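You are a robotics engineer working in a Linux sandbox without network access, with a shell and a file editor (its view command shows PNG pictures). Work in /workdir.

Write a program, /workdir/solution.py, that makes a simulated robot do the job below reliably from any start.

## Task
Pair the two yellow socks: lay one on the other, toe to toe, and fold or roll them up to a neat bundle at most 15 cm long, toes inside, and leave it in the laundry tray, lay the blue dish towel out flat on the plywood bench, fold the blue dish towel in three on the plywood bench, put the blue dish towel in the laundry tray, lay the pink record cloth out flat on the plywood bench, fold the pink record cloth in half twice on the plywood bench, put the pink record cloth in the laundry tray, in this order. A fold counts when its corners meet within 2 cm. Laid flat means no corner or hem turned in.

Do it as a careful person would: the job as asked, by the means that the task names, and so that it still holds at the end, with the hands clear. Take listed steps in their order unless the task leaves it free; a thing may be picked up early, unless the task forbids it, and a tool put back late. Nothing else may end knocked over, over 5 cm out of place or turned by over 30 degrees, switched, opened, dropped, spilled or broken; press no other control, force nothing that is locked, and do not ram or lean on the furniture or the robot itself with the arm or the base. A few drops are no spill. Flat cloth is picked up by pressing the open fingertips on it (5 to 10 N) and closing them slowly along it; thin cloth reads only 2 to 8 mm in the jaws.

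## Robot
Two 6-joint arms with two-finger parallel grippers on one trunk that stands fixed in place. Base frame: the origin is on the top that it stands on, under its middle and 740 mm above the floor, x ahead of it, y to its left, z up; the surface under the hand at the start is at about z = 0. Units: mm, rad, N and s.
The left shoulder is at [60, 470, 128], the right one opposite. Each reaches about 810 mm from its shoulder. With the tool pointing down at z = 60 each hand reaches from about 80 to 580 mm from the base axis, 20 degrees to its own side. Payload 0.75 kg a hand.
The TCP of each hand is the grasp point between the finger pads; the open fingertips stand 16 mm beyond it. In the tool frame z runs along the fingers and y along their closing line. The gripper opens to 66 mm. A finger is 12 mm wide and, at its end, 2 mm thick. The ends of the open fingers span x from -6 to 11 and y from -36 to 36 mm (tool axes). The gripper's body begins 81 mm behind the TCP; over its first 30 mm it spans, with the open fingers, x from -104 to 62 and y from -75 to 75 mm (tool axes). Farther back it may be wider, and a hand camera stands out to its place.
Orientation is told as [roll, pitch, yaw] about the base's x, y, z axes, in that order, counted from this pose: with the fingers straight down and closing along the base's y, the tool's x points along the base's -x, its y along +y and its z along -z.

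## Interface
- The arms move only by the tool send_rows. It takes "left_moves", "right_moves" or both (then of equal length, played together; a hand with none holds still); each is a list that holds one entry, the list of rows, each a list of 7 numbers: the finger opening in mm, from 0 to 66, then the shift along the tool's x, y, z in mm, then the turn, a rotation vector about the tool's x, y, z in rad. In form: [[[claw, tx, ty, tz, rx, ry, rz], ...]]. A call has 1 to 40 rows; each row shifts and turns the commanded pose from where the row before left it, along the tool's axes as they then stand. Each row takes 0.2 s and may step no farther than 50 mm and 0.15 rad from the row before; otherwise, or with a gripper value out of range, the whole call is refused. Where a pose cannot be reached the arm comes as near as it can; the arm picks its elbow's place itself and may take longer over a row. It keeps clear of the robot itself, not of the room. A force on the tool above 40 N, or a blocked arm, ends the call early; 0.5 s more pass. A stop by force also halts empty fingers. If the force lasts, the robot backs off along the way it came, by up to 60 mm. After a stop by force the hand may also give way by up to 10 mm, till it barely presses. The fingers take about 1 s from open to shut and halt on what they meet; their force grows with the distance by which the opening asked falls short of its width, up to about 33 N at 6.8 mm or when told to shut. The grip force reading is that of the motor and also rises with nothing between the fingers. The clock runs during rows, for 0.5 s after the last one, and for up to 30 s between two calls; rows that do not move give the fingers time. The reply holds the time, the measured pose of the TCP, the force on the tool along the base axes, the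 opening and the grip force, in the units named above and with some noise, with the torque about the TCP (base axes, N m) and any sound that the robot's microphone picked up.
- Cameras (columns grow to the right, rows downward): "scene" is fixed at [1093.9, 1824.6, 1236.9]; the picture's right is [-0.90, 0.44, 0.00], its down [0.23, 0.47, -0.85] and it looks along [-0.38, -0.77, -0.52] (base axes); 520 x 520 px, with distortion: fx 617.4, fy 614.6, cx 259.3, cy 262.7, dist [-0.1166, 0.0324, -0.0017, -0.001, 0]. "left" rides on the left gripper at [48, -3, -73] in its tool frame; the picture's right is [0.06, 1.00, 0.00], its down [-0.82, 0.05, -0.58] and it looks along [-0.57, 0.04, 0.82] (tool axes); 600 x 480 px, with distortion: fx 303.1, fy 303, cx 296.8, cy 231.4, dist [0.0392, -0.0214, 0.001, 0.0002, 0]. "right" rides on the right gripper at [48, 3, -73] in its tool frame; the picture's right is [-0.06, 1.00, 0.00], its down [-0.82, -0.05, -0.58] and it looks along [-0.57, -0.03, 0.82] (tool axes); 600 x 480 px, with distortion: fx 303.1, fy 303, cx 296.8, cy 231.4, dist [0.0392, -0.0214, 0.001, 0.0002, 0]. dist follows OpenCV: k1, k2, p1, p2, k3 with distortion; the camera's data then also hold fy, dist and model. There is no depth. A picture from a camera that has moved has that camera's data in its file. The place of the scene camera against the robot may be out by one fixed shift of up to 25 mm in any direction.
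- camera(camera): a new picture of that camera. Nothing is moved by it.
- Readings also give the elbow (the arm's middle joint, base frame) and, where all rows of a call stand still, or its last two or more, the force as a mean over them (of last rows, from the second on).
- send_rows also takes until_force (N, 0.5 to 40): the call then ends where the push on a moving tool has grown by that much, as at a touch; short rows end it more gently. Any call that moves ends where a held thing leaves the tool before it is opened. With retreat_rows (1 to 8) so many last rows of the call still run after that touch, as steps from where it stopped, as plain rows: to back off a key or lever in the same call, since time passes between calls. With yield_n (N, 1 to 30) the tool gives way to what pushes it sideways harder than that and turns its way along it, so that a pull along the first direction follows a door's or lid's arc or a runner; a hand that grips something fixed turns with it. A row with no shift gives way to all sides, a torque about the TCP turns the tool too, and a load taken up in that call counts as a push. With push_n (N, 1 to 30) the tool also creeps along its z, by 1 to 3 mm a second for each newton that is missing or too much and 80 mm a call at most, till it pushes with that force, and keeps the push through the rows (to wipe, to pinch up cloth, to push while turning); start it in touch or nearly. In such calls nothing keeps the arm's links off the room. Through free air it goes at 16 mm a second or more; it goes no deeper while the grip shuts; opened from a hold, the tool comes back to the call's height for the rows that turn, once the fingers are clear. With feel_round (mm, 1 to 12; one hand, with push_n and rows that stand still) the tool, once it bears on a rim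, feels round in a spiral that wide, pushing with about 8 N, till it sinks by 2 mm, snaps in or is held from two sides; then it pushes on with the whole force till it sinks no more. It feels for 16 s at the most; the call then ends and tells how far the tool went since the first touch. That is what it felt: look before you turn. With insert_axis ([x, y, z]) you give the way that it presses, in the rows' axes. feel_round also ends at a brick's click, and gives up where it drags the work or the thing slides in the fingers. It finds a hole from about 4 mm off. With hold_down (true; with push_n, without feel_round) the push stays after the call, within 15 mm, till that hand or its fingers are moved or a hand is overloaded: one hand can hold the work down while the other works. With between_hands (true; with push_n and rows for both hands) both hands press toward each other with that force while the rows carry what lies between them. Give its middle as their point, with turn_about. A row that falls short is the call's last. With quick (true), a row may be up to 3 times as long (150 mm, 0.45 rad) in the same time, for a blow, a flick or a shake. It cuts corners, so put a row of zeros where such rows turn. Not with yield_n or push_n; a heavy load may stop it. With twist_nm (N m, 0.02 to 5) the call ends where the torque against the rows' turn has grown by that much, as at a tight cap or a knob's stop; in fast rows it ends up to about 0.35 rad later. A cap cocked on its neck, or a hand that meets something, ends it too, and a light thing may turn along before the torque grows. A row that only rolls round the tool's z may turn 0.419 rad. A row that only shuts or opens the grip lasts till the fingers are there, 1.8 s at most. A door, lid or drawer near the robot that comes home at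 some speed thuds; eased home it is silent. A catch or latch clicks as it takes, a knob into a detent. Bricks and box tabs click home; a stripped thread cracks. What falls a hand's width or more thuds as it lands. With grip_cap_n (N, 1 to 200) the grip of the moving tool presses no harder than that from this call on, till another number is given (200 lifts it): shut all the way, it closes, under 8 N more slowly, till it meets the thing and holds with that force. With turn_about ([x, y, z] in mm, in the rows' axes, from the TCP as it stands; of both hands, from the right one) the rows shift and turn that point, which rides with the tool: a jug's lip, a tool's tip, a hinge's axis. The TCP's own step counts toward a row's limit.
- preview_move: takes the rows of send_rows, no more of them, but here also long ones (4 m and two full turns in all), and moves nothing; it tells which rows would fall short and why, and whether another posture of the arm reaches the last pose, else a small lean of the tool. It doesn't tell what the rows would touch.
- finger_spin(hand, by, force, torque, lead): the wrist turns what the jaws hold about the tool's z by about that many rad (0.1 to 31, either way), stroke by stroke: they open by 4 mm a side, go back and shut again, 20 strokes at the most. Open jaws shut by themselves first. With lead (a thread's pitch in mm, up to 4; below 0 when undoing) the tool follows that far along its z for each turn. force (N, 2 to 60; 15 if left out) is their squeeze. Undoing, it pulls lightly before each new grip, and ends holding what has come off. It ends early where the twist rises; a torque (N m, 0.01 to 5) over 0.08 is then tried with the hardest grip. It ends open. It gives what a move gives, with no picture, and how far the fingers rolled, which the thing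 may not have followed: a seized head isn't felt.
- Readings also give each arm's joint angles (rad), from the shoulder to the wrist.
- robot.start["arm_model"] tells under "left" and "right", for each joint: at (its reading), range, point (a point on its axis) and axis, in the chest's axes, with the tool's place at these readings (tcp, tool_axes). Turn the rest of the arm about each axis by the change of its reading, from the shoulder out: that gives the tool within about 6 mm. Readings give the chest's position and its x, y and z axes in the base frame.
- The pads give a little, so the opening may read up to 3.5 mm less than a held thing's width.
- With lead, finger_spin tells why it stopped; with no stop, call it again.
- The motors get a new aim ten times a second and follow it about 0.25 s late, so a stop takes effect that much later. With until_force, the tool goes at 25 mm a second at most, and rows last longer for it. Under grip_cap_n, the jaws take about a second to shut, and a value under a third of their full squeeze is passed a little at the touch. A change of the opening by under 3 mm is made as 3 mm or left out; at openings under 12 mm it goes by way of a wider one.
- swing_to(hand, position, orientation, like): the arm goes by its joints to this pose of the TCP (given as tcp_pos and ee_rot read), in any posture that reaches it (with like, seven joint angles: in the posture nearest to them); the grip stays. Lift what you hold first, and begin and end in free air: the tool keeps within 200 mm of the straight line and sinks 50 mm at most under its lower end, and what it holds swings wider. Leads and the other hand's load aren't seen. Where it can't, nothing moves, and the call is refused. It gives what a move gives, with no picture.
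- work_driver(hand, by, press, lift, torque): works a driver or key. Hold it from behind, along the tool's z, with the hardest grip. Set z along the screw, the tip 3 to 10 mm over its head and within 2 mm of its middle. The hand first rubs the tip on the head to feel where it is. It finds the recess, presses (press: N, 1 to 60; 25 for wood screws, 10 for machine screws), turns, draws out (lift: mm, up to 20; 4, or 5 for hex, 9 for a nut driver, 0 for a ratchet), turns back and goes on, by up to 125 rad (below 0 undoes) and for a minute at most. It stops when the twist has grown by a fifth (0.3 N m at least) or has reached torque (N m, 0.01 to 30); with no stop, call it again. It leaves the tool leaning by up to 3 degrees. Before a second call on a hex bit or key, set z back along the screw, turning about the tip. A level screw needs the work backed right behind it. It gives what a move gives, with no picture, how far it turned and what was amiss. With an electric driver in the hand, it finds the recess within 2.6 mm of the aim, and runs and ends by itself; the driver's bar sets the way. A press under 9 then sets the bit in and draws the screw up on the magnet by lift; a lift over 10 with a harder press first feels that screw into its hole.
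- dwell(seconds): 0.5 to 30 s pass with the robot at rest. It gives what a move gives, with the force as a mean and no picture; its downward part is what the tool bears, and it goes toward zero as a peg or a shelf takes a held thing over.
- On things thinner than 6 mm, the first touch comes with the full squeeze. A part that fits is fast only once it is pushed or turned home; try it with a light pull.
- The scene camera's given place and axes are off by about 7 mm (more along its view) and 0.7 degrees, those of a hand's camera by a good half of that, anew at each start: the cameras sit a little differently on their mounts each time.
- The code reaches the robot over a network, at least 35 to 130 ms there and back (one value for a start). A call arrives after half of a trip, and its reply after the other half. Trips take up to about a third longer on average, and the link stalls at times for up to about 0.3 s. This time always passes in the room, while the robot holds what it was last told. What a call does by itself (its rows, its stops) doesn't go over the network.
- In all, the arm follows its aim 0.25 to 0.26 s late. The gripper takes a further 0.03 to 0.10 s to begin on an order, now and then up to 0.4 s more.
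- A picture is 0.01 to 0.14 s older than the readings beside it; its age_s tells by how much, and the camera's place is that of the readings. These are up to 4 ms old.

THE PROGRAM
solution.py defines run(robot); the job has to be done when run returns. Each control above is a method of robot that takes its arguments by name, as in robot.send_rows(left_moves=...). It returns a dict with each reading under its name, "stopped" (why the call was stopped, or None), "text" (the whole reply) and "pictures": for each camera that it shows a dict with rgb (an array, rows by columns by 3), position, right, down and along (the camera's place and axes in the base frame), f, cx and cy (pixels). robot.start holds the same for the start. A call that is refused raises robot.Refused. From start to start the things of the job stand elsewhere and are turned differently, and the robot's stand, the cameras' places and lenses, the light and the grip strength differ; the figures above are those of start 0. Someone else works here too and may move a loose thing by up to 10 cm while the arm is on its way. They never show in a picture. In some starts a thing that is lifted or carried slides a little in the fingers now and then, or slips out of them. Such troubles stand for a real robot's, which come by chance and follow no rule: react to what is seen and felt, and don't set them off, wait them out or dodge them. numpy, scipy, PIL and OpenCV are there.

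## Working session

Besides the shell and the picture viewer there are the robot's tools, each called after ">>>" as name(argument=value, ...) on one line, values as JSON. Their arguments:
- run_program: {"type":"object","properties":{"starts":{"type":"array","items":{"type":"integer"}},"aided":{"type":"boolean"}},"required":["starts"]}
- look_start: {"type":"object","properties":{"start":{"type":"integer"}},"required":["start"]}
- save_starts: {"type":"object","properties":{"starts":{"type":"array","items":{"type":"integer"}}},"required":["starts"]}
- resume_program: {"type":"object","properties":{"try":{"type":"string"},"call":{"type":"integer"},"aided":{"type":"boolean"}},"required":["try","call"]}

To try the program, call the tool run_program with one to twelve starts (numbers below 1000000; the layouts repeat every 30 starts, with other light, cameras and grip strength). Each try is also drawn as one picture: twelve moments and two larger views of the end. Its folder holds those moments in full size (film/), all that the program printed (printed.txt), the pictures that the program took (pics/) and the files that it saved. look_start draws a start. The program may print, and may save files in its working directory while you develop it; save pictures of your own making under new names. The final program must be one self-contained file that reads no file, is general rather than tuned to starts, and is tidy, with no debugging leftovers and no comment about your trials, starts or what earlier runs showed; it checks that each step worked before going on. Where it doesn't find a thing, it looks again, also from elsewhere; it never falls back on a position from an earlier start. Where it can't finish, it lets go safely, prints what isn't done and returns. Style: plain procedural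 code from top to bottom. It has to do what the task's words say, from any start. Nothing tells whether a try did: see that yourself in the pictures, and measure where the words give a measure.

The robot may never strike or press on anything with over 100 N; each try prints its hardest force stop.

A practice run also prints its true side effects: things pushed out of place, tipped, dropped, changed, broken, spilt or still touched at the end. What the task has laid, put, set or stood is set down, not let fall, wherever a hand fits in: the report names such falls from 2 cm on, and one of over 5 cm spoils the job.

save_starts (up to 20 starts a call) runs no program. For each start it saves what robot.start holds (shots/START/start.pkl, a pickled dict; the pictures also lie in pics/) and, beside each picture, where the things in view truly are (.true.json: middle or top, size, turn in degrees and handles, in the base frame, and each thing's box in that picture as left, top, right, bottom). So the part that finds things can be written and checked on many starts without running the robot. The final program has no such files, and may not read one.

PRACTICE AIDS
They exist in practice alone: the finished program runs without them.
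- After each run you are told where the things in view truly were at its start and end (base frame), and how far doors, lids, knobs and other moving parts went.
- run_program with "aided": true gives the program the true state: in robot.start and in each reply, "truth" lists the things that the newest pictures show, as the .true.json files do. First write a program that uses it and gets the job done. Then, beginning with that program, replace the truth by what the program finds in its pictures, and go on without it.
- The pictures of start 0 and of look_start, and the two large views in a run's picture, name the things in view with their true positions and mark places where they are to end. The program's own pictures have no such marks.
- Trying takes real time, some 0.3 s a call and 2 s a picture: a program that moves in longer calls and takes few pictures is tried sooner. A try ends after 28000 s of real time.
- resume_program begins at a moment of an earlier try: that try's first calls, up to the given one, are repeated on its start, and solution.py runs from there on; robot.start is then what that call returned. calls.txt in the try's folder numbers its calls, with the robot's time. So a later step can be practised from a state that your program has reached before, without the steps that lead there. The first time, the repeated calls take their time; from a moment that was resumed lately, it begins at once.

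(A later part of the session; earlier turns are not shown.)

>>> run_program(starts=[0,1,2,3,4,5,6,7,8,9,10,11], aided=true)

```text
start 0: the program ran to its end; ended at 264 s after 228 calls; force stops 1, the hardest at 40 N; side effects: none; picture: runs/010_start0/film.png
truly, at the start (base frame, mm): wash tray top [488.0, 440.0, 4.0], turned 85.0 degrees; yellow sock middle [526.0, 7.0, 3.0], its own corners (two of the hem, then the upper outer ends) [[625.0, -149.0, 7.0], [449.0, -27.0, 2.0], [474.0, 195.0, 3.0], [548.0, 182.0, 6.0]], the middle of its top edge [546.0, -15.0, 3.0], 100% lying open; yellow sock middle [224.0, 130.0, 14.0], its own corners (two of the hem, then the upper outer ends) [[176.0, 158.0, 8.0], [275.0, 104.0, 1.0], [292.0, 151.0, 2.0], [279.0, 89.0, 13.0]], the middle of its top edge [192.0, 120.0, 22.0], 37% lying open; blue dish towel middle [578.0, -303.0, 24.0], its own corners [[550.0, -447.0, 1.0], [510.0, -336.0, 1.0], [518.0, -180.0, 1.0], [544.0, -315.0, 45.0]], 21% lying open; plywood bench top [310.0, 50.0, 0.0], turned 90.0 degrees; pink record cloth middle [371.0, -283.0, 16.0], its own corners [[416.0, -369.0, 1.0], [390.0, -295.0, 1.0], [405.0, -178.0, 1.0], [388.0, -298.0, 36.0]], 28% lying open; laundry tray middle [488.0, 440.0, 18.0], turned 85.0 degrees
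truly, at the end (base frame, mm): wash tray top [488.0, 440.0, 4.0], turned 85.0 degrees; yellow sock middle [441.0, 447.0, 17.0], its own corners (two of the hem, then the upper outer ends) [[489.0, 460.0, 5.0], [413.0, 431.0, 18.0], [416.0, 470.0, 5.0], [474.0, 427.0, 6.0]], the middle of its top edge [441.0, 461.0, 32.0], 29% lying open; yellow sock middle [443.0, 449.0, 46.0], its own corners (two of the hem, then the upper outer ends) [[404.0, 427.0, 36.0], [483.0, 473.0, 20.0], [440.0, 488.0, 22.0], [497.0, 485.0, 24.0]], the middle of its top edge [440.0, 434.0, 37.0], 31% lying open; blue dish towel middle [525.0, 0.0, 11.0], its own corners [[565.0, 192.0, 4.0], [470.0, 153.0, 24.0], [482.0, -95.0, 18.0], [589.0, -114.0, 1.0]], 36% lying open; plywood bench top [310.0, 50.0, 0.0], turned 90.0 degrees; pink record cloth middle [333.0, -388.0, 11.0], its own corners [[303.0, -518.0, 1.0], [341.0, -401.0, 1.0], [383.0, -268.0, 1.0], [378.0, -402.0, 16.0]], 35% lying open; laundry tray middle [488.0, 440.0, 18.0], turned 85.0 degrees

start 1: the program ran to its end; ended at 139 s after 91 calls; force stops 0; side effects: none; picture: runs/010_start1/film.png
truly, at the start (base frame, mm): wash tray top [484.0, 447.0, 4.0], turned 89.0 degrees; yellow sock middle [315.0, 64.0, 3.0], its own corners (two of the hem, then the upper outer ends) [[381.0, -108.0, 6.0], [232.0, 45.0, 2.0], [302.0, 258.0, 2.0], [372.0, 230.0, 6.0]], the middle of its top edge [330.0, 37.0, 2.0], 100% lying open; yellow sock middle [182.0, 188.0, 14.0], its own corners (two of the hem, then the upper outer ends) [[134.0, 213.0, 8.0], [235.0, 166.0, 1.0], [249.0, 213.0, 2.0], [240.0, 151.0, 13.0]], the middle of its top edge [151.0, 176.0, 22.0], 38% lying open; blue dish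 towel middle [578.0, -303.0, 24.0], its own corners [[550.0, -447.0, 1.0], [510.0, -336.0, 1.0], [518.0, -180.0, 1.0], [544.0, -315.0, 45.0]], 21% lying open; plywood bench top [310.0, 50.0, 0.0], turned 90.0 degrees; pink record cloth middle [273.0, -266.0, 16.0], its own corners [[313.0, -353.0, 1.0], [290.0, -291.0, 1.0], [306.0, -155.0, 1.0], [298.0, -281.0, 20.0]], 26% lying open; laundry tray middle [484.0, 447.0, 18.0], turned 89.0 degrees
truly, at the end (base frame, mm): wash tray top [484.0, 447.0, 4.0], turned 89.0 degrees; yellow sock middle [436.0, 466.0, 18.0], its own corners (two of the hem, then the upper outer ends) [[475.0, 407.0, 5.0], [423.0, 454.0, 19.0], [402.0, 468.0, 5.0], [462.0, 465.0, 10.0]], the middle of its top edge [448.0, 500.0, 34.0], 39% lying open; yellow sock middle [433.0, 433.0, 33.0], its own corners (two of the hem, then the upper outer ends) [[419.0, 408.0, 10.0], [478.0, 470.0, 24.0], [446.0, 500.0, 51.0], [495.0, 464.0, 29.0]], the middle of its top edge [424.0, 414.0, 32.0], 35% lying open; blue dish towel middle [578.0, -303.0, 24.0], its own corners [[550.0, -447.0, 1.0], [510.0, -336.0, 1.0], [518.0, -180.0, 1.0], [544.0, -315.0, 45.0]], 21% lying open; plywood bench top [310.0, 50.0, 0.0], turned 90.0 degrees; pink record cloth middle [381.0, -236.0, 7.0], its own corners [[298.0, -210.0, 1.0], [460.0, -340.0, 3.0], [414.0, -204.0, 1.0], [326.0, -132.0, 1.0]], 65% lying open
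crashed, see log

start 2: the program ran to its end; ended at 159 s after 116 calls; force stops 0; side effects: none; picture: runs/010_start2/film.png
truly, at the start (base frame, mm): wash tray top [403.0, 449.0, 4.0], turned 88.0 degrees; yellow sock middle [574.0, 43.0, 3.0], its own corners (two of the hem, then the upper outer ends) [[477.0, -115.0, 6.0], [652.0, 10.0, 2.0], [621.0, 232.0, 3.0], [547.0, 217.0, 6.0]], the middle of its top edge [555.0, 20.0, 2.0], 100% lying open; yellow sock middle [216.0, 204.0, 14.0], its own corners (two of the hem, then the upper outer ends) [[177.0, 242.0, 8.0], [259.0, 167.0, 1.0], [287.0, 208.0, 2.0], [260.0, 151.0, 13.0]], the middle of its top edge [182.0, 202.0, 22.0], 38% lying open; blue dish towel middle [578.0, -303.0, 24.0], its own corners [[550.0, -447.0, 1.0], [510.0, -336.0, 1.0], [518.0, -180.0, 1.0], [544.0, -315.0, 45.0]], 21% lying open; plywood bench top [310.0, 50.0, 0.0], turned 90.0 degrees; pink record cloth middle [297.0, -268.0, 14.0], its own corners [[346.0, -355.0, 1.0], [317.0, -284.0, 1.0], [329.0, -150.0, 1.0], [301.0, -263.0, 36.0]], 27% lying open; laundry tray middle [403.0, 449.0, 18.0], turned 88.0 degrees
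truly, at the end (base frame, mm): wash tray top [403.0, 449.0, 4.0], turned 88.0 degrees; yellow sock middle [366.0, 422.0, 25.0], its own corners (two of the hem, then the upper outer ends) [[350.0, 334.0, 20.0], [417.0, 473.0, 11.0], [382.0, 364.0, 31.0], [325.0, 363.0, 31.0]], the middle of its top edge [342.0, 459.0, 17.0], 42% lying open; yellow sock middle [346.0, 419.0, 18.0], its own corners (two of the hem, then the upper outer ends) [[343.0, 343.0, 12.0], [381.0, 428.0, 5.0], [332.0, 404.0, 37.0], [351.0, 401.0, 42.0]], the middle of its top edge [346.0, 414.0, 20.0], 40% lying open; blue dish towel middle [578.0, -303.0, 24.0], its own corners [[550.0, -447.0, 1.0], [510.0, -336.0, 1.0], [518.0, -180.0, 1.0], [544.0, -315.0, 45.0]], 21% lying open; plywood bench top [310.0, 50.0, 0.0], turned 90.0 degrees; pink record cloth middle [297.0, -267.0, 14.0], its own corners [[346.0, -355.0, 1.0], [317.0, -284.0, 1.0], [330.0, -151.0, 1.0], [299.0, -263.0, 35.0]], 27% lying open; laundry tray middle [403.0, 449.0, 18.0], turned 88.0 degrees

start 3: the program ran to its end; ended at 72 s after 56 calls; force stops 0; side effects: none; picture: runs/010_start3/film.png
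truly, at the start (base frame, mm): wash tray top [482.0, 432.0, 4.0], turned 89.0 degrees; yellow sock middle [574.0, 20.0, 3.0], its own corners (two of the hem, then the upper outer ends) [[475.0, 176.0, 6.0], [652.0, 54.0, 2.0], [625.0, -168.0, 3.0], [550.0, -154.0, 6.0]], the middle of its top edge [554.0, 43.0, 2.0], 100% lying open; yellow sock middle [196.0, 193.0, 14.0], its own corners (two of the hem, then the upper outer ends) [[148.0, 222.0, 7.0], [247.0, 167.0, 1.0], [264.0, 214.0, 2.0], [251.0, 152.0, 13.0]], the middle of its top edge [164.0, 183.0, 22.0], 38% lying open; blue dish towel middle [578.0, -303.0, 24.0], its own corners [[550.0, -447.0, 1.0], [510.0, -336.0, 1.0], [518.0, -180.0, 1.0], [544.0, -315.0, 45.0]], 21% lying open; plywood bench top [310.0, 50.0, 0.0], turned 90.0 degrees; pink record cloth middle [342.0, -282.0, 15.0], its own corners [[399.0, -364.0, 1.0], [377.0, -295.0, 1.0], [386.0, -165.0, 1.0], [351.0, -285.0, 37.0]], 32% lying open; laundry tray middle [482.0, 432.0, 18.0], turned 89.0 degrees
truly, at the end (base frame, mm): wash tray top [482.0, 432.0, 4.0], turned 89.0 degrees; yellow sock middle [431.0, 433.0, 17.0], its own corners (two of the hem, then the upper outer ends) [[385.0, 425.0, 5.0], [457.0, 466.0, 9.0], [447.0, 474.0, 5.0], [398.0, 439.0, 9.0]], the middle of its top edge [435.0, 419.0, 21.0], 38% lying open; yellow sock middle [444.0, 451.0, 39.0], its own corners (two of the hem, then the upper outer ends) [[406.0, 408.0, 11.0], [477.0, 478.0, 6.0], [433.0, 475.0, 7.0], [489.0, 493.0, 6.0]], the middle of its top edge [440.0, 435.0, 40.0], 30% lying open; blue dish towel middle [401.0, -137.0, 6.0], its own corners [[256.0, 52.0, 3.0], [351.0, -12.0, 1.0], [583.0, -293.0, 1.0], [364.0, -210.0, 1.0]],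 46% lying open; plywood bench top [310.0, 50.0, 0.0], turned 90.0 degrees; pink record cloth middle [312.0, -418.0, 16.0], its own corners [[368.0, -415.0, 1.0], [360.0, -413.0, 2.0], [375.0, -337.0, 1.0], [309.0, -424.0, 30.0]], 26% lying open; laundry tray middle [482.0, 432.0, 18.0], turned 89.0 degrees; teal mailer left inner wall middle [300.0, -428.0, -168.0], turned to 0.0 degrees (shut 90.0, open 0.0); stick parts board middle [300.0, -340.0, -308.0], turned 90.0 degrees
truly, parts that move: teal mailer left inner wall turns from 90 (shut) to 0 (open) degrees: 0 at the start, 0 to 0 on the way, 0 at the end
crashed, see log

start 4: the program ran to its end; ended at 125 s after 89 calls; force stops 0; side effects: none; picture: runs/010_start4/film.png
truly, at the start (base frame, mm): wash tray top [386.0, 456.0, 4.0], turned 91.0 degrees; yellow sock middle [575.0, 12.0, 3.0], its own corners (two of the hem, then the upper outer ends) [[501.0, -158.0, 6.0], [657.0, -9.0, 2.0], [594.0, 206.0, 2.0], [523.0, 180.0, 6.0]], the middle of its top edge [559.0, -14.0, 3.0], 100% lying open; yellow sock middle [182.0, 181.0, 14.0], its own corners (two of the hem, then the upper outer ends) [[131.0, 202.0, 7.0], [237.0, 165.0, 1.0], [246.0, 214.0, 2.0], [244.0, 151.0, 13.0]], the middle of its top edge [153.0, 166.0, 22.0], 39% lying open; blue dish towel middle [578.0, -303.0, 24.0], its own corners [[550.0, -447.0, 1.0], [510.0, -336.0, 1.0], [518.0, -180.0, 1.0], [544.0, -315.0, 45.0]], 21% lying open; plywood bench top [310.0, 50.0, 0.0], turned 90.0 degrees; pink record cloth middle [335.0, -289.0, 14.0], its own corners [[418.0, -360.0, 1.0], [374.0, -311.0, 1.0], [328.0, -147.0, 1.0], [316.0, -234.0, 29.0]], 32% lying open; laundry tray middle [386.0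, 456.0, 18.0], turned 91.0 degrees
truly, at the end (base frame, mm): wash tray top [386.0, 456.0, 4.0], turned 91.0 degrees; yellow sock middle [435.0, 436.0, 18.0], its own corners (two of the hem, then the upper outer ends) [[436.0, 378.0, 7.0], [458.0, 484.0, 5.0], [411.0, 434.0, 6.0], [428.0, 387.0, 8.0]], the middle of its top edge [451.0, 420.0, 44.0], 34% lying open; yellow sock middle [450.0, 448.0, 44.0], its own corners (two of the hem, then the upper outer ends) [[424.0, 443.0, 32.0], [477.0, 479.0, 19.0], [436.0, 485.0, 25.0], [489.0, 488.0, 14.0]], the middle of its top edge [447.0, 435.0, 36.0], 29% lying open; blue dish towel middle [578.0, -303.0, 24.0], its own corners [[550.0, -447.0, 1.0], [510.0, -336.0, 1.0], [518.0, -180.0, 1.0], [544.0, -315.0, 45.0]], 21% lying open; plywood bench top [310.0, 50.0, 0.0], turned 90.0 degrees; pink record cloth middle [354.0, -246.0, 7.0], its own corners [[448.0, -400.0, 19.0], [329.0, -179.0, 14.0], [291.0, -101.0, 8.0], [396.0, -162.0, 1.0]], 40% lying open
crashed, see log

start 5: the program ran to its end; ended at 118 s after 87 calls; force stops 0; side effects: none; picture: runs/010_start5/film.png
truly, at the start (base frame, mm): wash tray top [443.0, 432.0, 4.0], turned 87.0 degrees; yellow sock middle [524.0, 21.0, 3.0], its own corners (two of the hem, then the upper outer ends) [[427.0, 178.0, 6.0], [602.0, 54.0, 2.0], [572.0, -168.0, 3.0], [498.0, -154.0, 6.0]], the middle of its top edge [505.0, 44.0, 2.0], 100% lying open; yellow sock middle [117.0, 182.0, 14.0], its own corners (two of the hem, then the upper outer ends) [[78.0, 221.0, 8.0], [160.0, 144.0, 1.0], [188.0, 186.0, 2.0], [160.0, 129.0, 13.0]], the middle of its top edge [83.0, 180.0, 22.0], 37% lying open; blue dish towel middle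 [528.0, -303.0, 24.0], its own corners [[500.0, -447.0, 1.0], [460.0, -336.0, 1.0], [468.0, -180.0, 1.0], [494.0, -315.0, 45.0]], 21% lying open; plywood bench top [260.0, 50.0, 0.0], turned 90.0 degrees; pink record cloth middle [261.0, -319.0, 17.0], its own corners [[316.0, -392.0, 1.0], [273.0, -332.0, 1.0], [293.0, -203.0, 1.0], [304.0, -331.0, 21.0]], 26% lying open; laundry tray middle [443.0, 432.0, 18.0], turned 87.0 degrees
truly, at the end (base frame, mm): wash tray top [446.0, 441.0, 4.0], turned 85.0 degrees; yellow sock middle [412.0, 444.0, 28.0], its own corners (two of the hem, then the upper outer ends) [[395.0, 456.0, 62.0], [447.0, 486.0, 15.0], [405.0, 445.0, 49.0], [375.0, 478.0, 43.0]], the middle of its top edge [392.0, 432.0, 16.0], 29% lying open; yellow sock middle [405.0, 481.0, 16.0], its own corners (two of the hem, then the upper outer ends) [[394.0, 519.0, 25.0], [464.0, 508.0, 8.0], [413.0, 417.0, 6.0], [376.0, 420.0, 5.0]], the middle of its top edge [381.0, 464.0, 20.0], 45% lying open; blue dish towel middle [528.0, -303.0, 24.0], its own corners [[500.0, -447.0, 1.0], [460.0, -336.0, 1.0], [468.0, -180.0, 1.0], [494.0, -315.0, 45.0]], 21% lying open; plywood bench top [260.0, 50.0, 0.0], turned 90.0 degrees; pink record cloth middle [261.0, -319.0, 17.0], its own corners [[316.0, -392.0, 1.0], [273.0, -332.0, 1.0], [293.0, -203.0, 1.0], [304.0, -331.0, 21.0]], 26% lying open; laundry tray middle [446.0, 441.0, 18.0], turned 85.0 degrees

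start 6: the program ran to its end; ended at 258 s after 202 calls; force stops 0; side effects: none; picture: runs/010_start6/film.png
truly, at the start (base frame, mm): wash tray top [464.0, 410.0, 4.0], turned 85.0 degrees; yellow sock middle [526.0, 46.0, 3.0], its own corners (two of the hem, then the upper outer ends) [[635.0, 196.0, 6.0], [452.0, 85.0, 2.0], [464.0, -139.0, 3.0], [539.0, -130.0, 6.0]], the middle of its top edge [548.0, 67.0, 2.0], 100% lying open; yellow sock middle [158.0, 211.0, 14.0], its own corners (two of the hem, then the upper outer ends) [[106.0, 230.0, 7.0], [214.0, 196.0, 1.0], [221.0, 246.0, 2.0], [221.0, 182.0, 13.0]], the middle of its top edge [129.0, 195.0, 22.0], 38% lying open; blue dish towel middle [578.0, -303.0, 24.0], its own corners [[550.0, -447.0, 1.0], [510.0, -336.0, 1.0], [518.0, -180.0, 1.0], [544.0, -315.0, 45.0]], 21% lying open; plywood bench top [310.0, 50.0, 0.0], turned 90.0 degrees; pink record cloth middle [339.0, -301.0, 15.0], its own corners [[437.0, -355.0, 1.0], [380.0, -302.0, 1.0], [311.0, -188.0, 1.0], [304.0, -273.0, 19.0]], 33% lying open; laundry tray middle [464.0, 410.0, 18.0], turned 85.0 degrees
truly, at the end (base frame, mm): wash tray top [466.0, 413.0, 4.0], turned 86.0 degrees; yellow sock middle [427.0, 453.0, 16.0], its own corners (two of the hem, then the upper outer ends) [[459.0, 497.0, 5.0], [380.0, 431.0, 17.0], [422.0, 456.0, 5.0], [475.0, 411.0, 9.0]], the middle of its top edge [424.0, 502.0, 39.0], 38% lying open; yellow sock middle [449.0, 458.0, 38.0], its own corners (two of the hem, then the upper outer ends) [[402.0, 449.0, 28.0], [470.0, 480.0, 10.0], [432.0, 481.0, 18.0], [481.0, 500.0, 8.0]], the middle of its top edge [451.0, 436.0, 35.0], 28% lying open; blue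 dish towel middle [349.0, 5.0, 9.0], its own corners [[320.0, 137.0, 20.0], [345.0, -126.0, 15.0], [441.0, -112.0, 1.0], [397.0, 144.0, 6.0]], 30% lying open; plywood bench top [310.0, 50.0, 0.0], turned 90.0 degrees; pink record cloth middle [335.0, -407.0, 16.0], its own corners [[425.0, -420.0, 1.0], [389.0, -385.0, 1.0], [314.0, -291.0, 1.0], [269.0, -377.0, 21.0]], 35% lying open; laundry tray middle [466.0, 413.0, 18.0], turned 86.0 degrees

start 7: the program ran to its end; ended at 163 s after 125 calls; force stops 0; side effects: none; picture: runs/010_start7/film.png
truly, at the start (base frame, mm): wash tray top [501.0, 439.0, 4.0], turned 95.0 degrees; yellow sock middle [525.0, 51.0, 3.0], its own corners (two of the hem, then the upper outer ends) [[610.0, 216.0, 6.0], [445.0, 77.0, 2.0], [493.0, -142.0, 3.0], [566.0, -121.0, 6.0]], the middle of its top edge [543.0, 75.0, 2.0], 100% lying open; yellow sock middle [211.0, 156.0, 14.0], its own corners (two of the hem, then the upper outer ends) [[163.0, 184.0, 7.0], [262.0, 130.0, 1.0], [279.0, 177.0, 2.0], [266.0, 115.0, 13.0]], the middle of its top edge [179.0, 146.0, 22.0], 38% lying open; blue dish towel middle [578.0, -303.0, 24.0], its own corners [[550.0, -447.0, 1.0], [510.0, -336.0, 1.0], [518.0, -180.0, 1.0], [544.0, -315.0, 45.0]], 21% lying open; plywood bench top [310.0, 50.0, 0.0], turned 90.0 degrees; pink record cloth middle [358.0, -278.0, 14.0], its own corners [[409.0, -364.0, 1.0], [386.0, -307.0, 1.0], [420.0, -170.0, 1.0], [344.0, -284.0, 41.0]], 31% lying open; laundry tray middle [501.0, 439.0, 18.0], turned 95.0 degrees
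truly, at the end (base frame, mm): yellow sock middle [429.0, 440.0, 18.0], its own corners (two of the hem, then the upper outer ends) [[450.0, 450.0, 5.0], [415.0, 409.0, 5.0], [456.0, 430.0, 5.0], [502.0, 400.0, 8.0]], the middle of its top edge [430.0, 408.0, 24.0], 37% lying open; yellow sock middle [457.0, 440.0, 40.0], its own corners (two of the hem, then the upper outer ends) [[422.0, 408.0, 39.0], [472.0, 466.0, 8.0], [449.0, 474.0, 25.0], [481.0, 487.0, 14.0]], the middle of its top edge [441.0, 435.0, 39.0], 23% lying open; blue dish towel middle [578.0, -303.0, 24.0], its own corners [[550.0, -447.0, 1.0], [510.0, -336.0, 1.0], [518.0, -180.0, 1.0], [544.0, -315.0, 45.0]], 21% lying open; plywood bench top [310.0, 50.0, 0.0], turned 90.0 degrees; pink record cloth middle [391.0, 214.0, 12.0], its own corners [[249.0, 174.0, 4.0], [466.0, 204.0, 1.0], [421.0, 275.0, 39.0], [279.0, 224.0, 1.0]], 37% lying open
crashed, see log

start 8: the program ran to its end; ended at 157 s after 116 calls; force stops 0; side effects: none; picture: runs/010_start8/film.png
truly, at the start (base frame, mm): wash tray top [498.0, 444.0, 4.0], turned 82.0 degrees; yellow sock middle [575.0, 54.0, 3.0], its own corners (two of the hem, then the upper outer ends) [[493.0, -112.0, 6.0], [656.0, 29.0, 2.0], [605.0, 247.0, 3.0], [533.0, 225.0, 6.0]], the middle of its top edge [558.0, 29.0, 2.0], 100% lying open; yellow sock middle [221.0, 157.0, 14.0], its own corners (two of the hem, then the upper outer ends) [[169.0, 176.0, 7.0], [277.0, 142.0, 1.0], [284.0, 192.0, 2.0], [284.0, 128.0, 13.0]], the middle of its top edge [192.0, 141.0, 22.0], 39% lying open; blue dish towel middle [583.0, -303.0, 19.0], its own corners [[546.0, -450.0, 1.0], [510.0, -330.0, 1.0], [512.0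, -191.0, 1.0], [546.0, -299.0, 18.0]], 23% lying open; plywood bench top [310.0, 50.0, 0.0], turned 90.0 degrees; pink record cloth middle [355.0, -306.0, 18.0], its own corners [[434.0, -377.0, 1.0], [378.0, -320.0, 1.0], [396.0, -221.0, 1.0], [389.0, -297.0, 25.0]], 26% lying open; laundry tray middle [498.0, 444.0, 18.0], turned 82.0 degrees
truly, at the end (base frame, mm): wash tray top [498.0, 444.0, 4.0], turned 82.0 degrees; yellow sock middle [452.0, 417.0, 29.0], its own corners (two of the hem, then the upper outer ends) [[442.0, 412.0, 69.0], [492.0, 372.0, 24.0], [460.0, 429.0, 56.0], [406.0, 414.0, 56.0]], the middle of its top edge [428.0, 431.0, 13.0], 27% lying open; yellow sock middle [439.0, 413.0, 21.0], its own corners (two of the hem, then the upper outer ends) [[439.0, 377.0, 44.0], [439.0, 351.0, 13.0], [452.0, 413.0, 45.0], [406.0, 423.0, 46.0]], the middle of its top edge [447.0, 388.0, 24.0], 34% lying open; blue dish towel middle [583.0, -303.0, 19.0], its own corners [[546.0, -450.0, 1.0], [510.0, -330.0, 1.0], [512.0, -191.0, 1.0], [546.0, -299.0, 18.0]], 23% lying open; plywood bench top [310.0, 50.0, 0.0], turned 90.0 degrees; pink record cloth middle [355.0, -306.0, 18.0], its own corners [[434.0, -377.0, 1.0], [378.0, -320.0, 1.0], [396.0, -221.0, 1.0], [389.0, -297.0, 25.0]], 26% lying open; laundry tray middle [498.0, 444.0, 18.0], turned 82.0 degrees

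start 9: the program ran to its end; ended at 267 s after 214 calls; force stops 0; side effects: none; picture: runs/010_start9/film.png
truly, at the start (base frame, mm): wash tray top [444.0, 451.0, 4.0], turned 97.0 degrees; yellow sock middle [315.0, 40.0, 3.0], its own corners (two of the hem, then the upper outer ends) [[404.0, -123.0, 6.0], [235.0, 13.0, 2.0], [280.0, 232.0, 2.0], [353.0, 213.0, 6.0]], the middle of its top edge [333.0, 16.0, 2.0], 100% lying open; yellow sock middle [212.0, 234.0, 14.0], its own corners (two of the hem, then the upper outer ends) [[172.0, 271.0, 8.0], [256.0, 197.0, 1.0], [283.0, 239.0, 2.0], [257.0, 182.0, 13.0]], the middle of its top edge [178.0, 231.0, 22.0], 38% lying open; blue dish towel middle [578.0, -303.0, 24.0], its own corners [[550.0, -447.0, 1.0], [510.0, -336.0, 1.0], [518.0, -180.0, 1.0], [544.0, -315.0, 45.0]], 21% lying open; plywood bench top [310.0, 50.0, 0.0], turned 90.0 degrees; pink record cloth middle [341.0, -262.0, 16.0], its own corners [[390.0, -341.0, 1.0], [353.0, -278.0, 1.0], [363.0, -149.0, 1.0], [358.0, -271.0, 32.0]], 26% lying open; laundry tray middle [444.0, 451.0, 18.0], turned 97.0 degrees; teal mailer left inner wall middle [300.0, -428.0, -168.0], turned to 0.0 degrees (shut 90.0, open 0.0); teal mailer left front ear middle [381.0, -353.0, -168.0], turned to -0.0 degrees (shut 90.0, open 0.0); teal mailer left wall top middle [300.0, -396.0, -168.0], turned to 0.0 degrees (shut 90.0, open 0.0); teal mailer left outer wall middle [300.0, -363.0, -168.0], turned to -0.0 degrees (shut 90.0, open 0.0); teal mailer left back ear middle [219.0, -353.0, -168.0], turned to 0.0 degrees (shut 90.0, open 0.0); teal mailer front wall middle [382.0, -250.0, -168.0], turned to 0.0 degrees (shut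 90.0, open 0.0); teal mailer middle [300.0, -250.0, -168.0], turned 90.0 degrees
truly, at the end (base frame, mm): wash tray top [444.0, 451.0, 4.0], turned 97.0 degrees; yellow sock middle [437.0, 474.0, 15.0], its own corners (two of the hem, then the upper outer ends) [[511.0, 509.0, 10.0], [392.0, 443.0, 15.0], [422.0, 483.0, 6.0], [475.0, 438.0, 10.0]], the middle of its top edge [439.0, 462.0, 34.0], 39% lying open; yellow sock middle [441.0, 443.0, 39.0], its own corners (two of the hem, then the upper outer ends) [[385.0, 425.0, 13.0], [496.0, 468.0, 27.0], [467.0, 497.0, 28.0], [514.0, 454.0, 29.0]], the middle of its top edge [431.0, 432.0, 33.0], 29% lying open; blue dish towel middle [423.0, 79.0, 9.0], its own corners [[472.0, 219.0, 37.0], [469.0, 215.0, 1.0], [407.0, -99.0, 20.0], [319.0, -80.0, 11.0]], 31% lying open; plywood bench top [310.0, 50.0, 0.0], turned 90.0 degrees; pink record cloth middle [327.0, -423.0, 14.0], its own corners [[388.0, -458.0, 1.0], [364.0, -426.0, 1.0], [358.0, -324.0, 1.0], [352.0, -438.0, 24.0]], 26% lying open; laundry tray middle [444.0, 451.0, 18.0], turned 97.0 degrees
truly, parts that move: teal mailer left inner wall turns from 90 (shut) to 0 (open) degrees: 0 at the start, 0 to 0 on the way, 0 at the end; teal mailer left front ear turns from 90 (shut) to 0 (open) degrees: -0 at the start, -0 to -0 on the way, -0 at the end; teal mailer left wall top turns from 90 (shut) to 0 (open) degrees: 0 at the start, 0 to 0 on the way, 0 at the end; teal mailer left outer wall turns from 90 (shut) to 0 (open) degrees: -0 at the start, -0 to -0 on the way, -0 at the end; teal mailer left back ear turns from 90 (shut) to 0 (open) degrees: 0 at the start, 0 to 0 on the way, 0 at the end; teal mailer front wall turns from 90 (shut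) to 0 (open) degrees: 0 at the start, 0 to 0 on the way, 0 at the end; teal mailer right front ear turns from 90 (shut) to 0 (open) degrees: -0 at the start, -0 to -0 on the way, -0 at the end; teal mailer right outer wall turns from 90 (shut) to 0 (open) degrees: -0 at the start, -0 to -0 on the way, -0 at the end

start 10: the program ran to its end; ended at 228 s after 167 calls; force stops 0; side effects: none; picture: runs/010_start10/film.png
truly, at the start (base frame, mm): wash tray top [456.0, 435.0, 4.0], turned 86.0 degrees; yellow sock middle [525.0, 50.0, 3.0], its own corners (two of the hem, then the upper outer ends) [[597.0, -121.0, 6.0], [443.0, 30.0, 2.0], [507.0, 245.0, 3.0], [578.0, 218.0, 6.0]], the middle of its top edge [540.0, 25.0, 2.0], 100% lying open; yellow sock middle [237.0, 147.0, 14.0], its own corners (two of the hem, then the upper outer ends) [[184.0, 162.0, 8.0], [293.0, 135.0, 1.0], [298.0, 185.0, 2.0], [301.0, 122.0, 13.0]], the middle of its top edge [209.0, 130.0, 22.0], 38% lying open; blue dish towel middle [583.0, -313.0, 23.0], its own corners [[538.0, -447.0, 11.0], [513.0, -333.0, 1.0], [519.0, -211.0, 1.0], [560.0, -325.0, 29.0]], 22% lying open; plywood bench top [310.0, 50.0, 0.0], turned 90.0 degrees; pink record cloth middle [363.0, -304.0, 16.0], its own corners [[433.0, -381.0, 1.0], [389.0, -321.0, 1.0], [408.0, -197.0, 1.0], [407.0, -308.0, 18.0]], 29% lying open; laundry tray middle [456.0, 435.0, 18.0], turned 86.0 degrees
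truly, at the end (base frame, mm): wash tray top [456.0, 440.0, 4.0], turned 86.0 degrees; yellow sock middle [437.0, 449.0, 16.0], its own corners (two of the hem, then the upper outer ends) [[461.0, 403.0, 5.0], [402.0, 431.0, 24.0], [404.0, 469.0, 6.0], [462.0, 482.0, 8.0]], the middle of its top edge [463.0, 426.0, 27.0], 35% lying open; yellow sock middle [452.0, 453.0, 44.0], its own corners (two of the hem, then the upper outer ends) [[459.0, 433.0, 29.0], [479.0, 478.0, 18.0], [437.0, 483.0, 18.0], [488.0, 493.0, 22.0]], the middle of its top edge [451.0, 428.0, 46.0], 28% lying open; blue dish towel middle [583.0, -313.0, 23.0], its own corners [[538.0, -447.0, 11.0], [513.0, -333.0, 1.0], [519.0, -211.0, 1.0], [560.0, -325.0, 29.0]], 22% lying open; plywood bench top [310.0, 50.0, 0.0], turned 90.0 degrees; pink record cloth middle [380.0, 69.0, 6.0], its own corners [[221.0, 69.0, 20.0], [458.0, 124.0, 17.0], [436.0, -37.0, 1.0], [373.0, 104.0, 1.0]], 39% lying open; laundry tray middle [456.0, 440.0, 18.0], turned 86.0 degrees
crashed, see log

start 11: the program ran to its end; ended at 176 s after 126 calls; force stops 0; side effects: none; picture: runs/010_start11/film.png
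truly, at the start (base frame, mm): wash tray top [451.0, 423.0, 4.0], turned 92.0 degrees; yellow sock middle [265.0, 73.0, 3.0], its own corners (two of the hem, then the upper outer ends) [[343.0, 241.0, 6.0], [184.0, 96.0, 2.0], [241.0, -121.0, 3.0], [312.0, -97.0, 6.0]], the middle of its top edge [281.0, 98.0, 2.0], 100% lying open; yellow sock middle [164.0, 257.0, 14.0], its own corners (two of the hem, then the upper outer ends) [[121.0, 291.0, 8.0], [212.0, 225.0, 1.0], [234.0, 270.0, 2.0], [214.0, 210.0, 13.0]], the middle of its top edge [131.0, 252.0, 22.0], 38% lying open; blue dish towel middle [528.0, -303.0, 24.0], its own corners [[500.0, -447.0, 1.0], [460.0, -336.0, 1.0], [468.0, -180.0, 1.0], [494.0, -315.0, 45.0]], 21% lying open; plywood bench top [260.0, 50.0, 0.0], turned 90.0 degrees; pink record cloth middle [216.0, -293.0, 16.0], its own corners [[269.0, -380.0, 1.0], [242.0, -315.0, 1.0], [228.0, -174.0, 1.0], [219.0, -305.0, 47.0]], 30% lying open; laundry tray middle [451.0, 423.0, 18.0], turned 92.0 degrees
truly, at the end (base frame, mm): wash tray top [451.0, 443.0, 4.0], turned 92.0 degrees; yellow sock middle [361.0, 473.0, 26.0], its own corners (two of the hem, then the upper outer ends) [[364.0, 458.0, 42.0], [301.0, 471.0, 5.0], [357.0, 482.0, 38.0], [424.0, 474.0, 33.0]], the middle of its top edge [382.0, 486.0, 19.0], 37% lying open; yellow sock middle [393.0, 460.0, 25.0], its own corners (two of the hem, then the upper outer ends) [[413.0, 443.0, 60.0], [371.0, 478.0, 5.0], [374.0, 485.0, 35.0], [418.0, 467.0, 32.0]], the middle of its top edge [385.0, 492.0, 21.0], 36% lying open; blue dish towel middle [528.0, -303.0, 24.0], its own corners [[500.0, -447.0, 1.0], [460.0, -336.0, 1.0], [468.0, -180.0, 1.0], [494.0, -315.0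, 45.0]], 21% lying open; plywood bench top [260.0, 50.0, 0.0], turned 90.0 degrees; pink record cloth middle [217.0, -293.0, 16.0], its own corners [[269.0, -380.0, 1.0], [242.0, -315.0, 1.0], [226.0, -175.0, 1.0], [221.0, -305.0, 47.0]], 30% lying open; laundry tray middle [451.0, 443.0, 18.0], turned 92.0 degrees
```

```bash
cd /workdir; for s in 0 6 9; do echo == $s; grep -a -E "RES|refine|Error|GiveUp" runs/010_start$s/log.txt | cut -c1-260; done
```

```text
== 0
RES pinch 60 {'left': 'err=[0. 2.] z=5 F=10.9 1.8/33.0 dt=1.8 -> 1.8/32.6'}
RES pinch 60 {'left': 'err=[0. 1.] z=7 F=7.2 8.2/32.9 dt=2.0 -> 8.2/32.4'}
RES pinch 60 {'right': 'err=[ 2. -0.] z=4 F=19.0 5.0/7.3 dt=5.6 T1 5.0/7.3 -> 1.8/32.5'}
RES tip [ 521. -181.] [(np.float64(9.7), np.float64(0.7))]
RES tip view 2 [[550, -447, 1], [510, -336, 1], [518, -180, 1], [544, -315, 45]] open 0.21 top 71.0
RES pinch 56 {'right': 'err=[-1.  1.] z=4 F=14.0 3.2/5.2 dt=5.5 T2 1.2/32.8 -> 1.2/33.4'}
RES trail True length 447 tip [234.  -1.] hand [ 557. -311.] view 3 [[231, 2, 1], [395, -49, 1], [588, -293, 48], [523, -195, 1]] open 0.47 top 48.0
RES tip [235.  -3.] [(np.float64(0.3), np.float64(1.55))]
RES tip view 4 [[231, 2, 1], [395, -49, 1], [588, -292, 48], [523, -195, 1]] open 0.47 top 48.0
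RES pinch 56 {'left': 'err=[1. 2.] z=2 F=8.7 2.0/33.1 dt=2.1 -> 2.0/33.0'}
RES diagonal 495.04369873371854
RES diag held view 4 [[149, 255, 237], [160, 116, 58], [154, -216, 268], [194, -113, 133]] open 0.18 top 268.0
RES diag laid view 5 [[521, 210, 1], [289, 82, 13], [464, -203, 44], [452, -130, 1]] open 0.45 top 44.0
RES cands [(array([ 475., -202.]), 38, np.float64(3.8)), (array([290.,  83.]), 367, np.float64(1.5))] [ 467. -239.]
    refine left [-2. -1.] 1.7
RES pinch 50 {'left': 'err=[1. 1.] z=3 F=9.2 10.0/32.6 dt=1.4 -> 2.4/32.9'}
RES gap 279.68007021649026
RES held view 6 [[543, 220, 171], [560, 154, 414], [561, -96, 386], [631, -74, 189]] open 0.17 top 414.0
RES put [array([200., 152.,   8.]), array([ 200., -134.,   10.])]
RES laid area 62272.0 view 7 [[377, 213, 1], [164, 166, 20], [197, -102, 16], [404, -111, 4]] open 0.62 top 42.0
    refine right [ 2. -2.] 0.2
RES pinch 42 {'left': 'err=[0. 1.] z=2 F=8.2 3.0/10.4 dt=5.6 T3 2.4/33.3 -> 2.4/32.6', 'right': 'err=[0. 1.] z=4 F=16.6 2.6/32.8 dt=5.6 -> 2.2/33.6'}
RES gap 277.7165836145348
RES held view 8 [[158, 181, 398], [113, 127, 180], [158, -27, 159], [149, -107, 386]] open 0.16 top 406.0
RES put [array([531., 149.,   9.]), array([ 530., -129.,   13.])]
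RES laid area 58400.0 view 9 [[560, 180, 1], [356, 114, 1], [325, -37, 4], [545, -111, 11]] open 0.53 top 42.0
    refine left [-4.  3.] 2.3
    refine right [-4.  9.] 0.9
RES pinch 60 {'left': 'err=[3. 1.] z=4 F=11.9 3.0/26.1 dt=2.6 -> 2.8/25.8', 'right': 'err=[1. 1.] z=4 F=17.8 10.4/32.2 dt=2.6 -> 10.0/31.7'}
RES gap 271.8180876322245
RES held view 10 [[540, 228, 228], [570, 143, 398], [549, -94, 404], [601, -80, 153]] open 0.17 top 418.0
RES put [array([208., 148.,  11.]), array([ 208., -128.,   10.])]
RES laid area 68120.0 view 11 [[306, 200, 1], [173, 139, 3], [165, -92, 22], [411, -110, 16]] open 0.65 top 43.0
    refine right [-0. -1.] 3.2
RES pinch 50 {'left': 'err=[-1.  2.] z=3 F=11.4 2.8/31.4 dt=2.2 -> 2.8/31.3', 'right': 'err=[-0.  0.] z=4 F=19.6 12.2/30.7 dt=2.2 -> 12.0/29.2'}
RES gap 274.97052800992805
RES held view 12 [[142, 194, 383], [138, 132, 172], [141, -75, 177], [154, -105, 368]] open 0.16 top 400.0
RES put [array([534., 148.,  11.]), array([ 532., -126.,   12.])]
RES before fold view 13 [[535, 198, 1], [432, 128, 1], [376, -72, 4], [557, -116, 1]] open 0.45 top 54.0
RES pinch 50 {'left': 'err=[-2.  1.] z=2 F=9.1 2.8/28.4 dt=2.1 -> 2.8/28.2', 'right': 'err=[-1. -0.] z=5 F=15.8 4.2/32.6 dt=2.1 -> 4.0/33.2'}
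RES fold goal [array([464., 167.]), array([ 441., -130.])] hand [array([492., 154.,  17.]), array([ 464., -117.,   12.])] (50, 35, 14) 0 0.0
RES folded view 15 [[498, 191, 3], [430, 128, 1], [377, -73, 5], [512, -126, 23]] open 0.42 top 52.0
RES before fold view 16 [[498, 191, 3], [430, 128, 1], [377, -73, 5], [512, -126, 23]] open 0.42 top 52.0
    refine left [-5.  1.] 1.7
    refine right [1. 5.] 5.6
RES pinch 42 {'left': 'err=[ 2. -1.] z=2 F=11.3 2.8/26.4 dt=2.0 -> 2.8/26.1', 'right': 'err=[2. 1.] z=5 F=14.8 3.6/32.9 dt=2.0 -> 3.2/33.4'}
RES fold goal [array([517., 170.]), array([ 508., -142.])] hand [array([494., 161.,  13.]), array([ 487., -126.,   16.])] (42, 30, 14) 35 0.0
RES folded view 18 [[565, 192, 4], [470, 153, 24], [482, -95, 18], [589, -114, 1]] open 0.36 top 44.0
== 6
RES pinch 60 {'left': 'err=[ 2. -2.] z=4 F=13.2 4.7/3.1 dt=5.6 T3 4.7/3.1 -> 3.1/22.7'}
RES pinch 60 {'left': 'err=[0. 0.] z=5 F=21.3 8.2/17.6 dt=2.0 -> 8.2/17.0'}
RES pinch 60 {'right': 'err=[-0. -2.] z=2 F=12.0 7.4/19.9 dt=2.0 -> 2.3/8.5'}
RES tip [ 521. -179.] [(np.float64(7.7), np.float64(0.8))]
RES tip view 2 [[550, -447, 1], [510, -336, 1], [518, -180, 1], [544, -315, 45]] open 0.21 top 71.0
RES pinch 56 {'right': 'err=[-0. -3.] z=2 F=11.9 4.3/5.4 dt=5.6 T0 4.3/5.5 -> 2.0/22.8'}
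RES trail True length 448 tip [281.  41.] hand [ 558. -311.] view 3 [[284, 49, 17], [433, -62, 1], [580, -273, 44], [399, -256, 1]] open 0.35 top 44.0
RES tip [281.  50.] [(np.float64(11.9), np.float64(0.51))]
RES tip view 4 [[284, 49, 17], [433, -62, 1], [579, -272, 44], [399, -256, 1]] open 0.35 top 44.0
RES pinch 56 {'left': 'err=[1. 1.] z=3 F=9.2 2.3/22.9 dt=1.4 -> 2.0/23.1'}
RES diagonal 451.24796954699536
RES diag held view 4 [[157, 255, 254], [165, 114, 43], [131, -195, 235], [156, -95, 82]] open 0.18 top 254.0
RES diag laid view 5 [[488, 229, 21], [275, 99, 8], [474, -183, 49], [322, -119, 1]] open 0.56 top 49.0
RES cands [(array([ 315., -116.]), 187, np.float64(0.6)), (array([267.,  99.]), 377, np.float64(0.9))] [ 470. -219.]
RES pinch 60 {'left': 'err=[ 1. -1.] z=4 F=12.5 2.3/22.8 dt=2.4 -> 2.3/22.5'}
RES gap 179.72976212820615
RES held view 6 [[562, 148, 16], [627, -96, 8], [575, -45, 403], [581, 113, 384]] open 0.09 top 405.0
RES put [array([206., 100.,  12.]), array([207., -81.,  12.])]
RES laid area 100312.0 view 7 [[573, 155, 1], [591, -117, 1], [211, -41, 2], [170, 103, 4]] open 0.9 top 30.0
RES pinch 50 {'left': 'err=[-1.  1.] z=3 F=11.6 2.3/22.7 dt=1.4 -> 2.3/23.1', 'right': 'err=[ 1. -1.] z=4 F=9.8 2.3/22.5 dt=1.4 -> 2.3/22.9'}
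RES gap 249.38220357428122
RES held view 8 [[156, 149, 390], [157, -126, 387], [117, -114, 8], [170, 127, 11]] open 0.07 top 405.0
RES put [array([533., 134.,   8.]), array([ 532., -116.,   10.])]
RES laid area 105860.0 view 9 [[562, 150, 6], [561, -124, 4], [159, -124, 1], [190, 139, 1]] open 0.95 top 18.0
    refine right [-1.  2.] 4.7
RES pinch 50 {'left': 'err=[1. 2.] z=3 F=10.6 3.1/23.1 dt=1.8 -> 3.1/23.2', 'right': 'err=[ 0. -2.] z=1 F=16.4 2.3/23.3 dt=1.8 -> 2.3/23.2'}
RES gap 188.70784200512082
RES held view 10 [[587, 134, 31], [644, -111, 61], [582, -101, 387], [585, 104, 387]] open 0.11 top 416.0
RES put [array([201., 108.,  11.]), array([202., -88.,   7.])]
RES laid area 100448.0 view 11 [[551, 153, 1], [542, -124, 1], [141, -105, 7], [189, 118, 1]] open 0.92 top 28.0
RES pinch 42 {'left': 'err=[-1.  1.] z=3 F=11.2 4.3/4.7 dt=5.6 T1 4.3/4.4 -> 2.3/23.0', 'right': 'err=[ 1. -3.] z=2 F=12.6 4.3/4.6 dt=5.6 T1 4.3/4.0 -> 2.3/23.5'}
RES gap 240.49988617095022
RES held view 12 [[156, 144, 390], [158, -122, 392], [146, -149, 17], [144, 120, 9]] open 0.08 top 409.0
RES put [array([531., 131.,  10.]), array([ 530., -111.,   10.])]
RES before fold view 13 [[559, 148, 3], [572, -122, 7], [177, -157, 1], [162, 115, 5]] open 0.98 top 18.0
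RES pinch 60 {'left': 'err=[ 2. -1.] z=3 F=11.5 3.1/23.0 dt=5.6 -> 3.1/22.5', 'right': 'err=[-0. -1.] z=4 F=12.8 5.5/3.7 dt=5.6 T2 2.7/6.1 -> 2.7/6.5'}
RES fold goal [array([285., 123.]), array([ 304., -128.])] hand [array([321., 109.,  16.]), array([ 337., -109.,   18.])] (60, 42, 16) 0 0.4
RES folded view 15 [[271, 133, 3], [301, -127, 10], [194, -136, 1], [197, 136, 4]] open 0.56 top 25.0
RES before fold view 16 [[271, 133, 3], [301, -127, 10], [194, -136, 1], [197, 136, 4]] open 0.56 top 25.0
    refine left [-0.  2.] 1.0
    refine right [-3.  1.] 0.1
RES pinch 50 {'left': 'err=[ 1. -0.] z=3 F=12.1 2.0/23.3 dt=1.6 -> 1.6/22.7', 'right': 'err=[ 3. -1.] z=2 F=16.9 4.3/22.7 dt=1.6 -> 2.3/23.3'}
RES fold goal [array([406., 135.]), array([ 430., -116.])] hand [array([388., 124.,  15.]), array([ 412., -106.,   14.])] (50, 27, 12) 35 0.4
RES folded view 18 [[320, 137, 20], [345, -126, 15], [441, -112, 1], [397, 144, 6]] open 0.3 top 26.0
== 9
RES pinch 60 {'left': 'err=[ 1. -1.] z=2 F=12.8 2.4/20.0 dt=1.7 -> 2.3/20.2'}
RES pinch 60 {'left': 'err=[ 2. -0.] z=5 F=20.7 10.4/18.3 dt=2.6 -> 9.3/16.3'}
RES pinch 60 {'right': 'err=[ 1. -1.] z=3 F=8.7 6.5/11.8 dt=2.0 T0 6.5/12.0 -> 3.0/4.8'}
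RES tip [ 524. -181.] [(np.float64(10.1), np.float64(0.69))]
RES tip view 2 [[550, -447, 1], [510, -336, 1], [518, -180, 1], [544, -315, 45]] open 0.21 top 71.0
RES pinch 56 {'right': 'err=[-1. -1.] z=1 F=9.9 2.1/4.6 dt=5.7 T1 2.1/4.5 -> 1.9/4.7'}
RES trail True length 417 tip [307.  22.] hand [ 559. -310.] view 3 [[270, -11, 1], [339, -59, 1], [588, -281, 24], [383, -179, 16]] open 0.34 top 42.0
RES tip [314.  31.] [(np.float64(0.5), np.float64(1.64))]
RES tip view 4 [[270, -11, 1], [339, -59, 1], [588, -281, 24], [383, -179, 16]] open 0.34 top 42.0
RES pinch 56 {'left': 'err=[ 2. -1.] z=2 F=10.0 2.8/20.2 dt=2.4 -> 2.6/19.6'}
RES diagonal 448.5023495086864
RES diag held view 4 [[141, 270, 201], [140, 152, 103], [143, -198, 271], [128, -4, 181]] open 0.22 top 271.0
RES diag laid view 5 [[445, 251, 1], [339, 131, 17], [453, -185, 53], [397, -14, 1]] open 0.37 top 53.0
RES cands [(array([410., -37.]), 189, np.float64(5.2)), (array([ 478., -241.]), 26, np.float64(7.6)), (array([ 492., -128.]), 93, np.float64(6.1)), (array([344., 119.]), 358, np.float64(2.5))] [ 466. -217.]
    refine left [-2.  0.] 2.3
RES pinch 50 {'left': 'err=[1. 2.] z=3 F=10.1 2.2/19.2 dt=1.6 -> 2.2/19.1'}
RES gap 277.5890011586306
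RES held view 6 [[546, 182, 142], [560, 177, 407], [567, -97, 392], [566, -35, 200]] open 0.14 top 416.0
RES put [array([194., 151.,  13.]), array([ 193., -132.,    9.])]
RES laid area 64328.0 view 7 [[374, 203, 1], [167, 187, 10], [203, -91, 35], [379, -58, 2]] open 0.65 top 36.0
    refine right [-0. -5.] 1.4
RES pinch 50 {'left': 'err=[1. 0.] z=2 F=13.5 11.7/19.8 dt=1.4 -> 11.6/19.8', 'right': 'err=[ 3. -2.] z=2 F=15.0 2.8/19.7 dt=1.4 -> 2.5/20.6'}
RES gap 276.7591339779482
RES held view 8 [[142, 163, 401], [169, 187, 185], [141, -175, 137], [128, -93, 377]] open 0.15 top 407.0
RES put [array([524., 151.,   8.]), array([ 527., -129.,   10.])]
RES laid area 71404.0 view 9 [[542, 168, 5], [392, 196, 9], [313, -176, 1], [518, -86, 2]] open 0.64 top 35.0
    refine left [-1. -3.] 0.8
    refine right [-16.  28.] 4.8
RES pinch 42 {'left': 'err=[0. 1.] z=2 F=8.8 1.6/20.1 dt=1.5 -> 1.6/19.9', 'right': 'err=[ 3. -1.] z=1 F=15.7 9.8/20.2 dt=1.5 -> 3.4/20.1'}
RES gap 172.24831956697702
RES held view 10 [[548, 154, 156], [559, 109, 410], [574, -88, 386], [658, -69, 183]] open 0.16 top 410.0
RES put [array([196.,  99.,   7.]), array([196., -78.,   8.])]
RES laid area 65856.0 view 11 [[373, 167, 1], [179, 97, 9], [186, -96, 13], [370, -172, 7]] open 0.59 top 50.0
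    refine right [-1. -0.] 0.8
RES pinch 60 {'left': 'err=[-1.  1.] z=3 F=11.6 3.1/19.5 dt=5.7 -> 3.1/19.4', 'right': 'err=[ 3. -1.] z=1 F=14.4 5.1/4.0 dt=5.7 T2 1.5/20.0 -> 1.5/19.8'}
RES gap 276.48924599986003
RES held view 12 [[162, 148, 378], [201, 160, 168], [165, -145, 132], [154, -133, 399]] open 0.23 top 411.0
RES put [array([516., 148.,  10.]), array([ 518., -130.,    8.])]
RES before fold view 13 [[558, 158, 1], [416, 171, 2], [257, -145, 1], [524, -168, 9]] open 0.78 top 34.0
    refine left [ -4. -21.] 19.5
    refine right [-1.  5.] 0.6
RES pinch 50 {'left': 'err=[-1.  1.] z=1 F=11.2 2.9/19.3 dt=1.5 -> 2.9/19.6', 'right': 'err=[ 0. -3.] z=1 F=12.4 4.3/19.9 dt=1.5 -> 1.6/19.9'}
RES fold goal [array([400., 156.]), array([ 346., -150.])] hand [array([419., 141.,  19.]), array([ 369., -140.,   19.])] (50, 27, 12) 35 0.4
RES folded view 15 [[395, 161, 38], [419, 175, 1], [260, -143, 1], [352, -151, 4]] open 0.53 top 38.0
RES before fold view 16 [[395, 161, 38], [419, 175, 1], [260, -143, 1], [352, -151, 4]] open 0.53 top 38.0
    refine right [-3. -0.] 1.6
RES pinch 50 {'left': 'err=[1. 1.] z=3 F=10.1 3.0/19.9 dt=5.6 -> 2.8/20.0', 'right': 'err=[ 5. -0.] z=1 F=12.6 6.2/9.5 dt=5.6 T3 6.2/9.8 -> 2.5/2.4'}
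RES fold goal [array([455., 187.]), array([ 428., -165.])] hand [array([426., 177.,  20.]), array([ 409., -147.,   18.])] (50, 35, 14) 0 0.4
RES folded view 18 [[472, 219, 37], [469, 215, 1], [407, -99, 20], [319, -80, 11]] open 0.31 top 41.0
```

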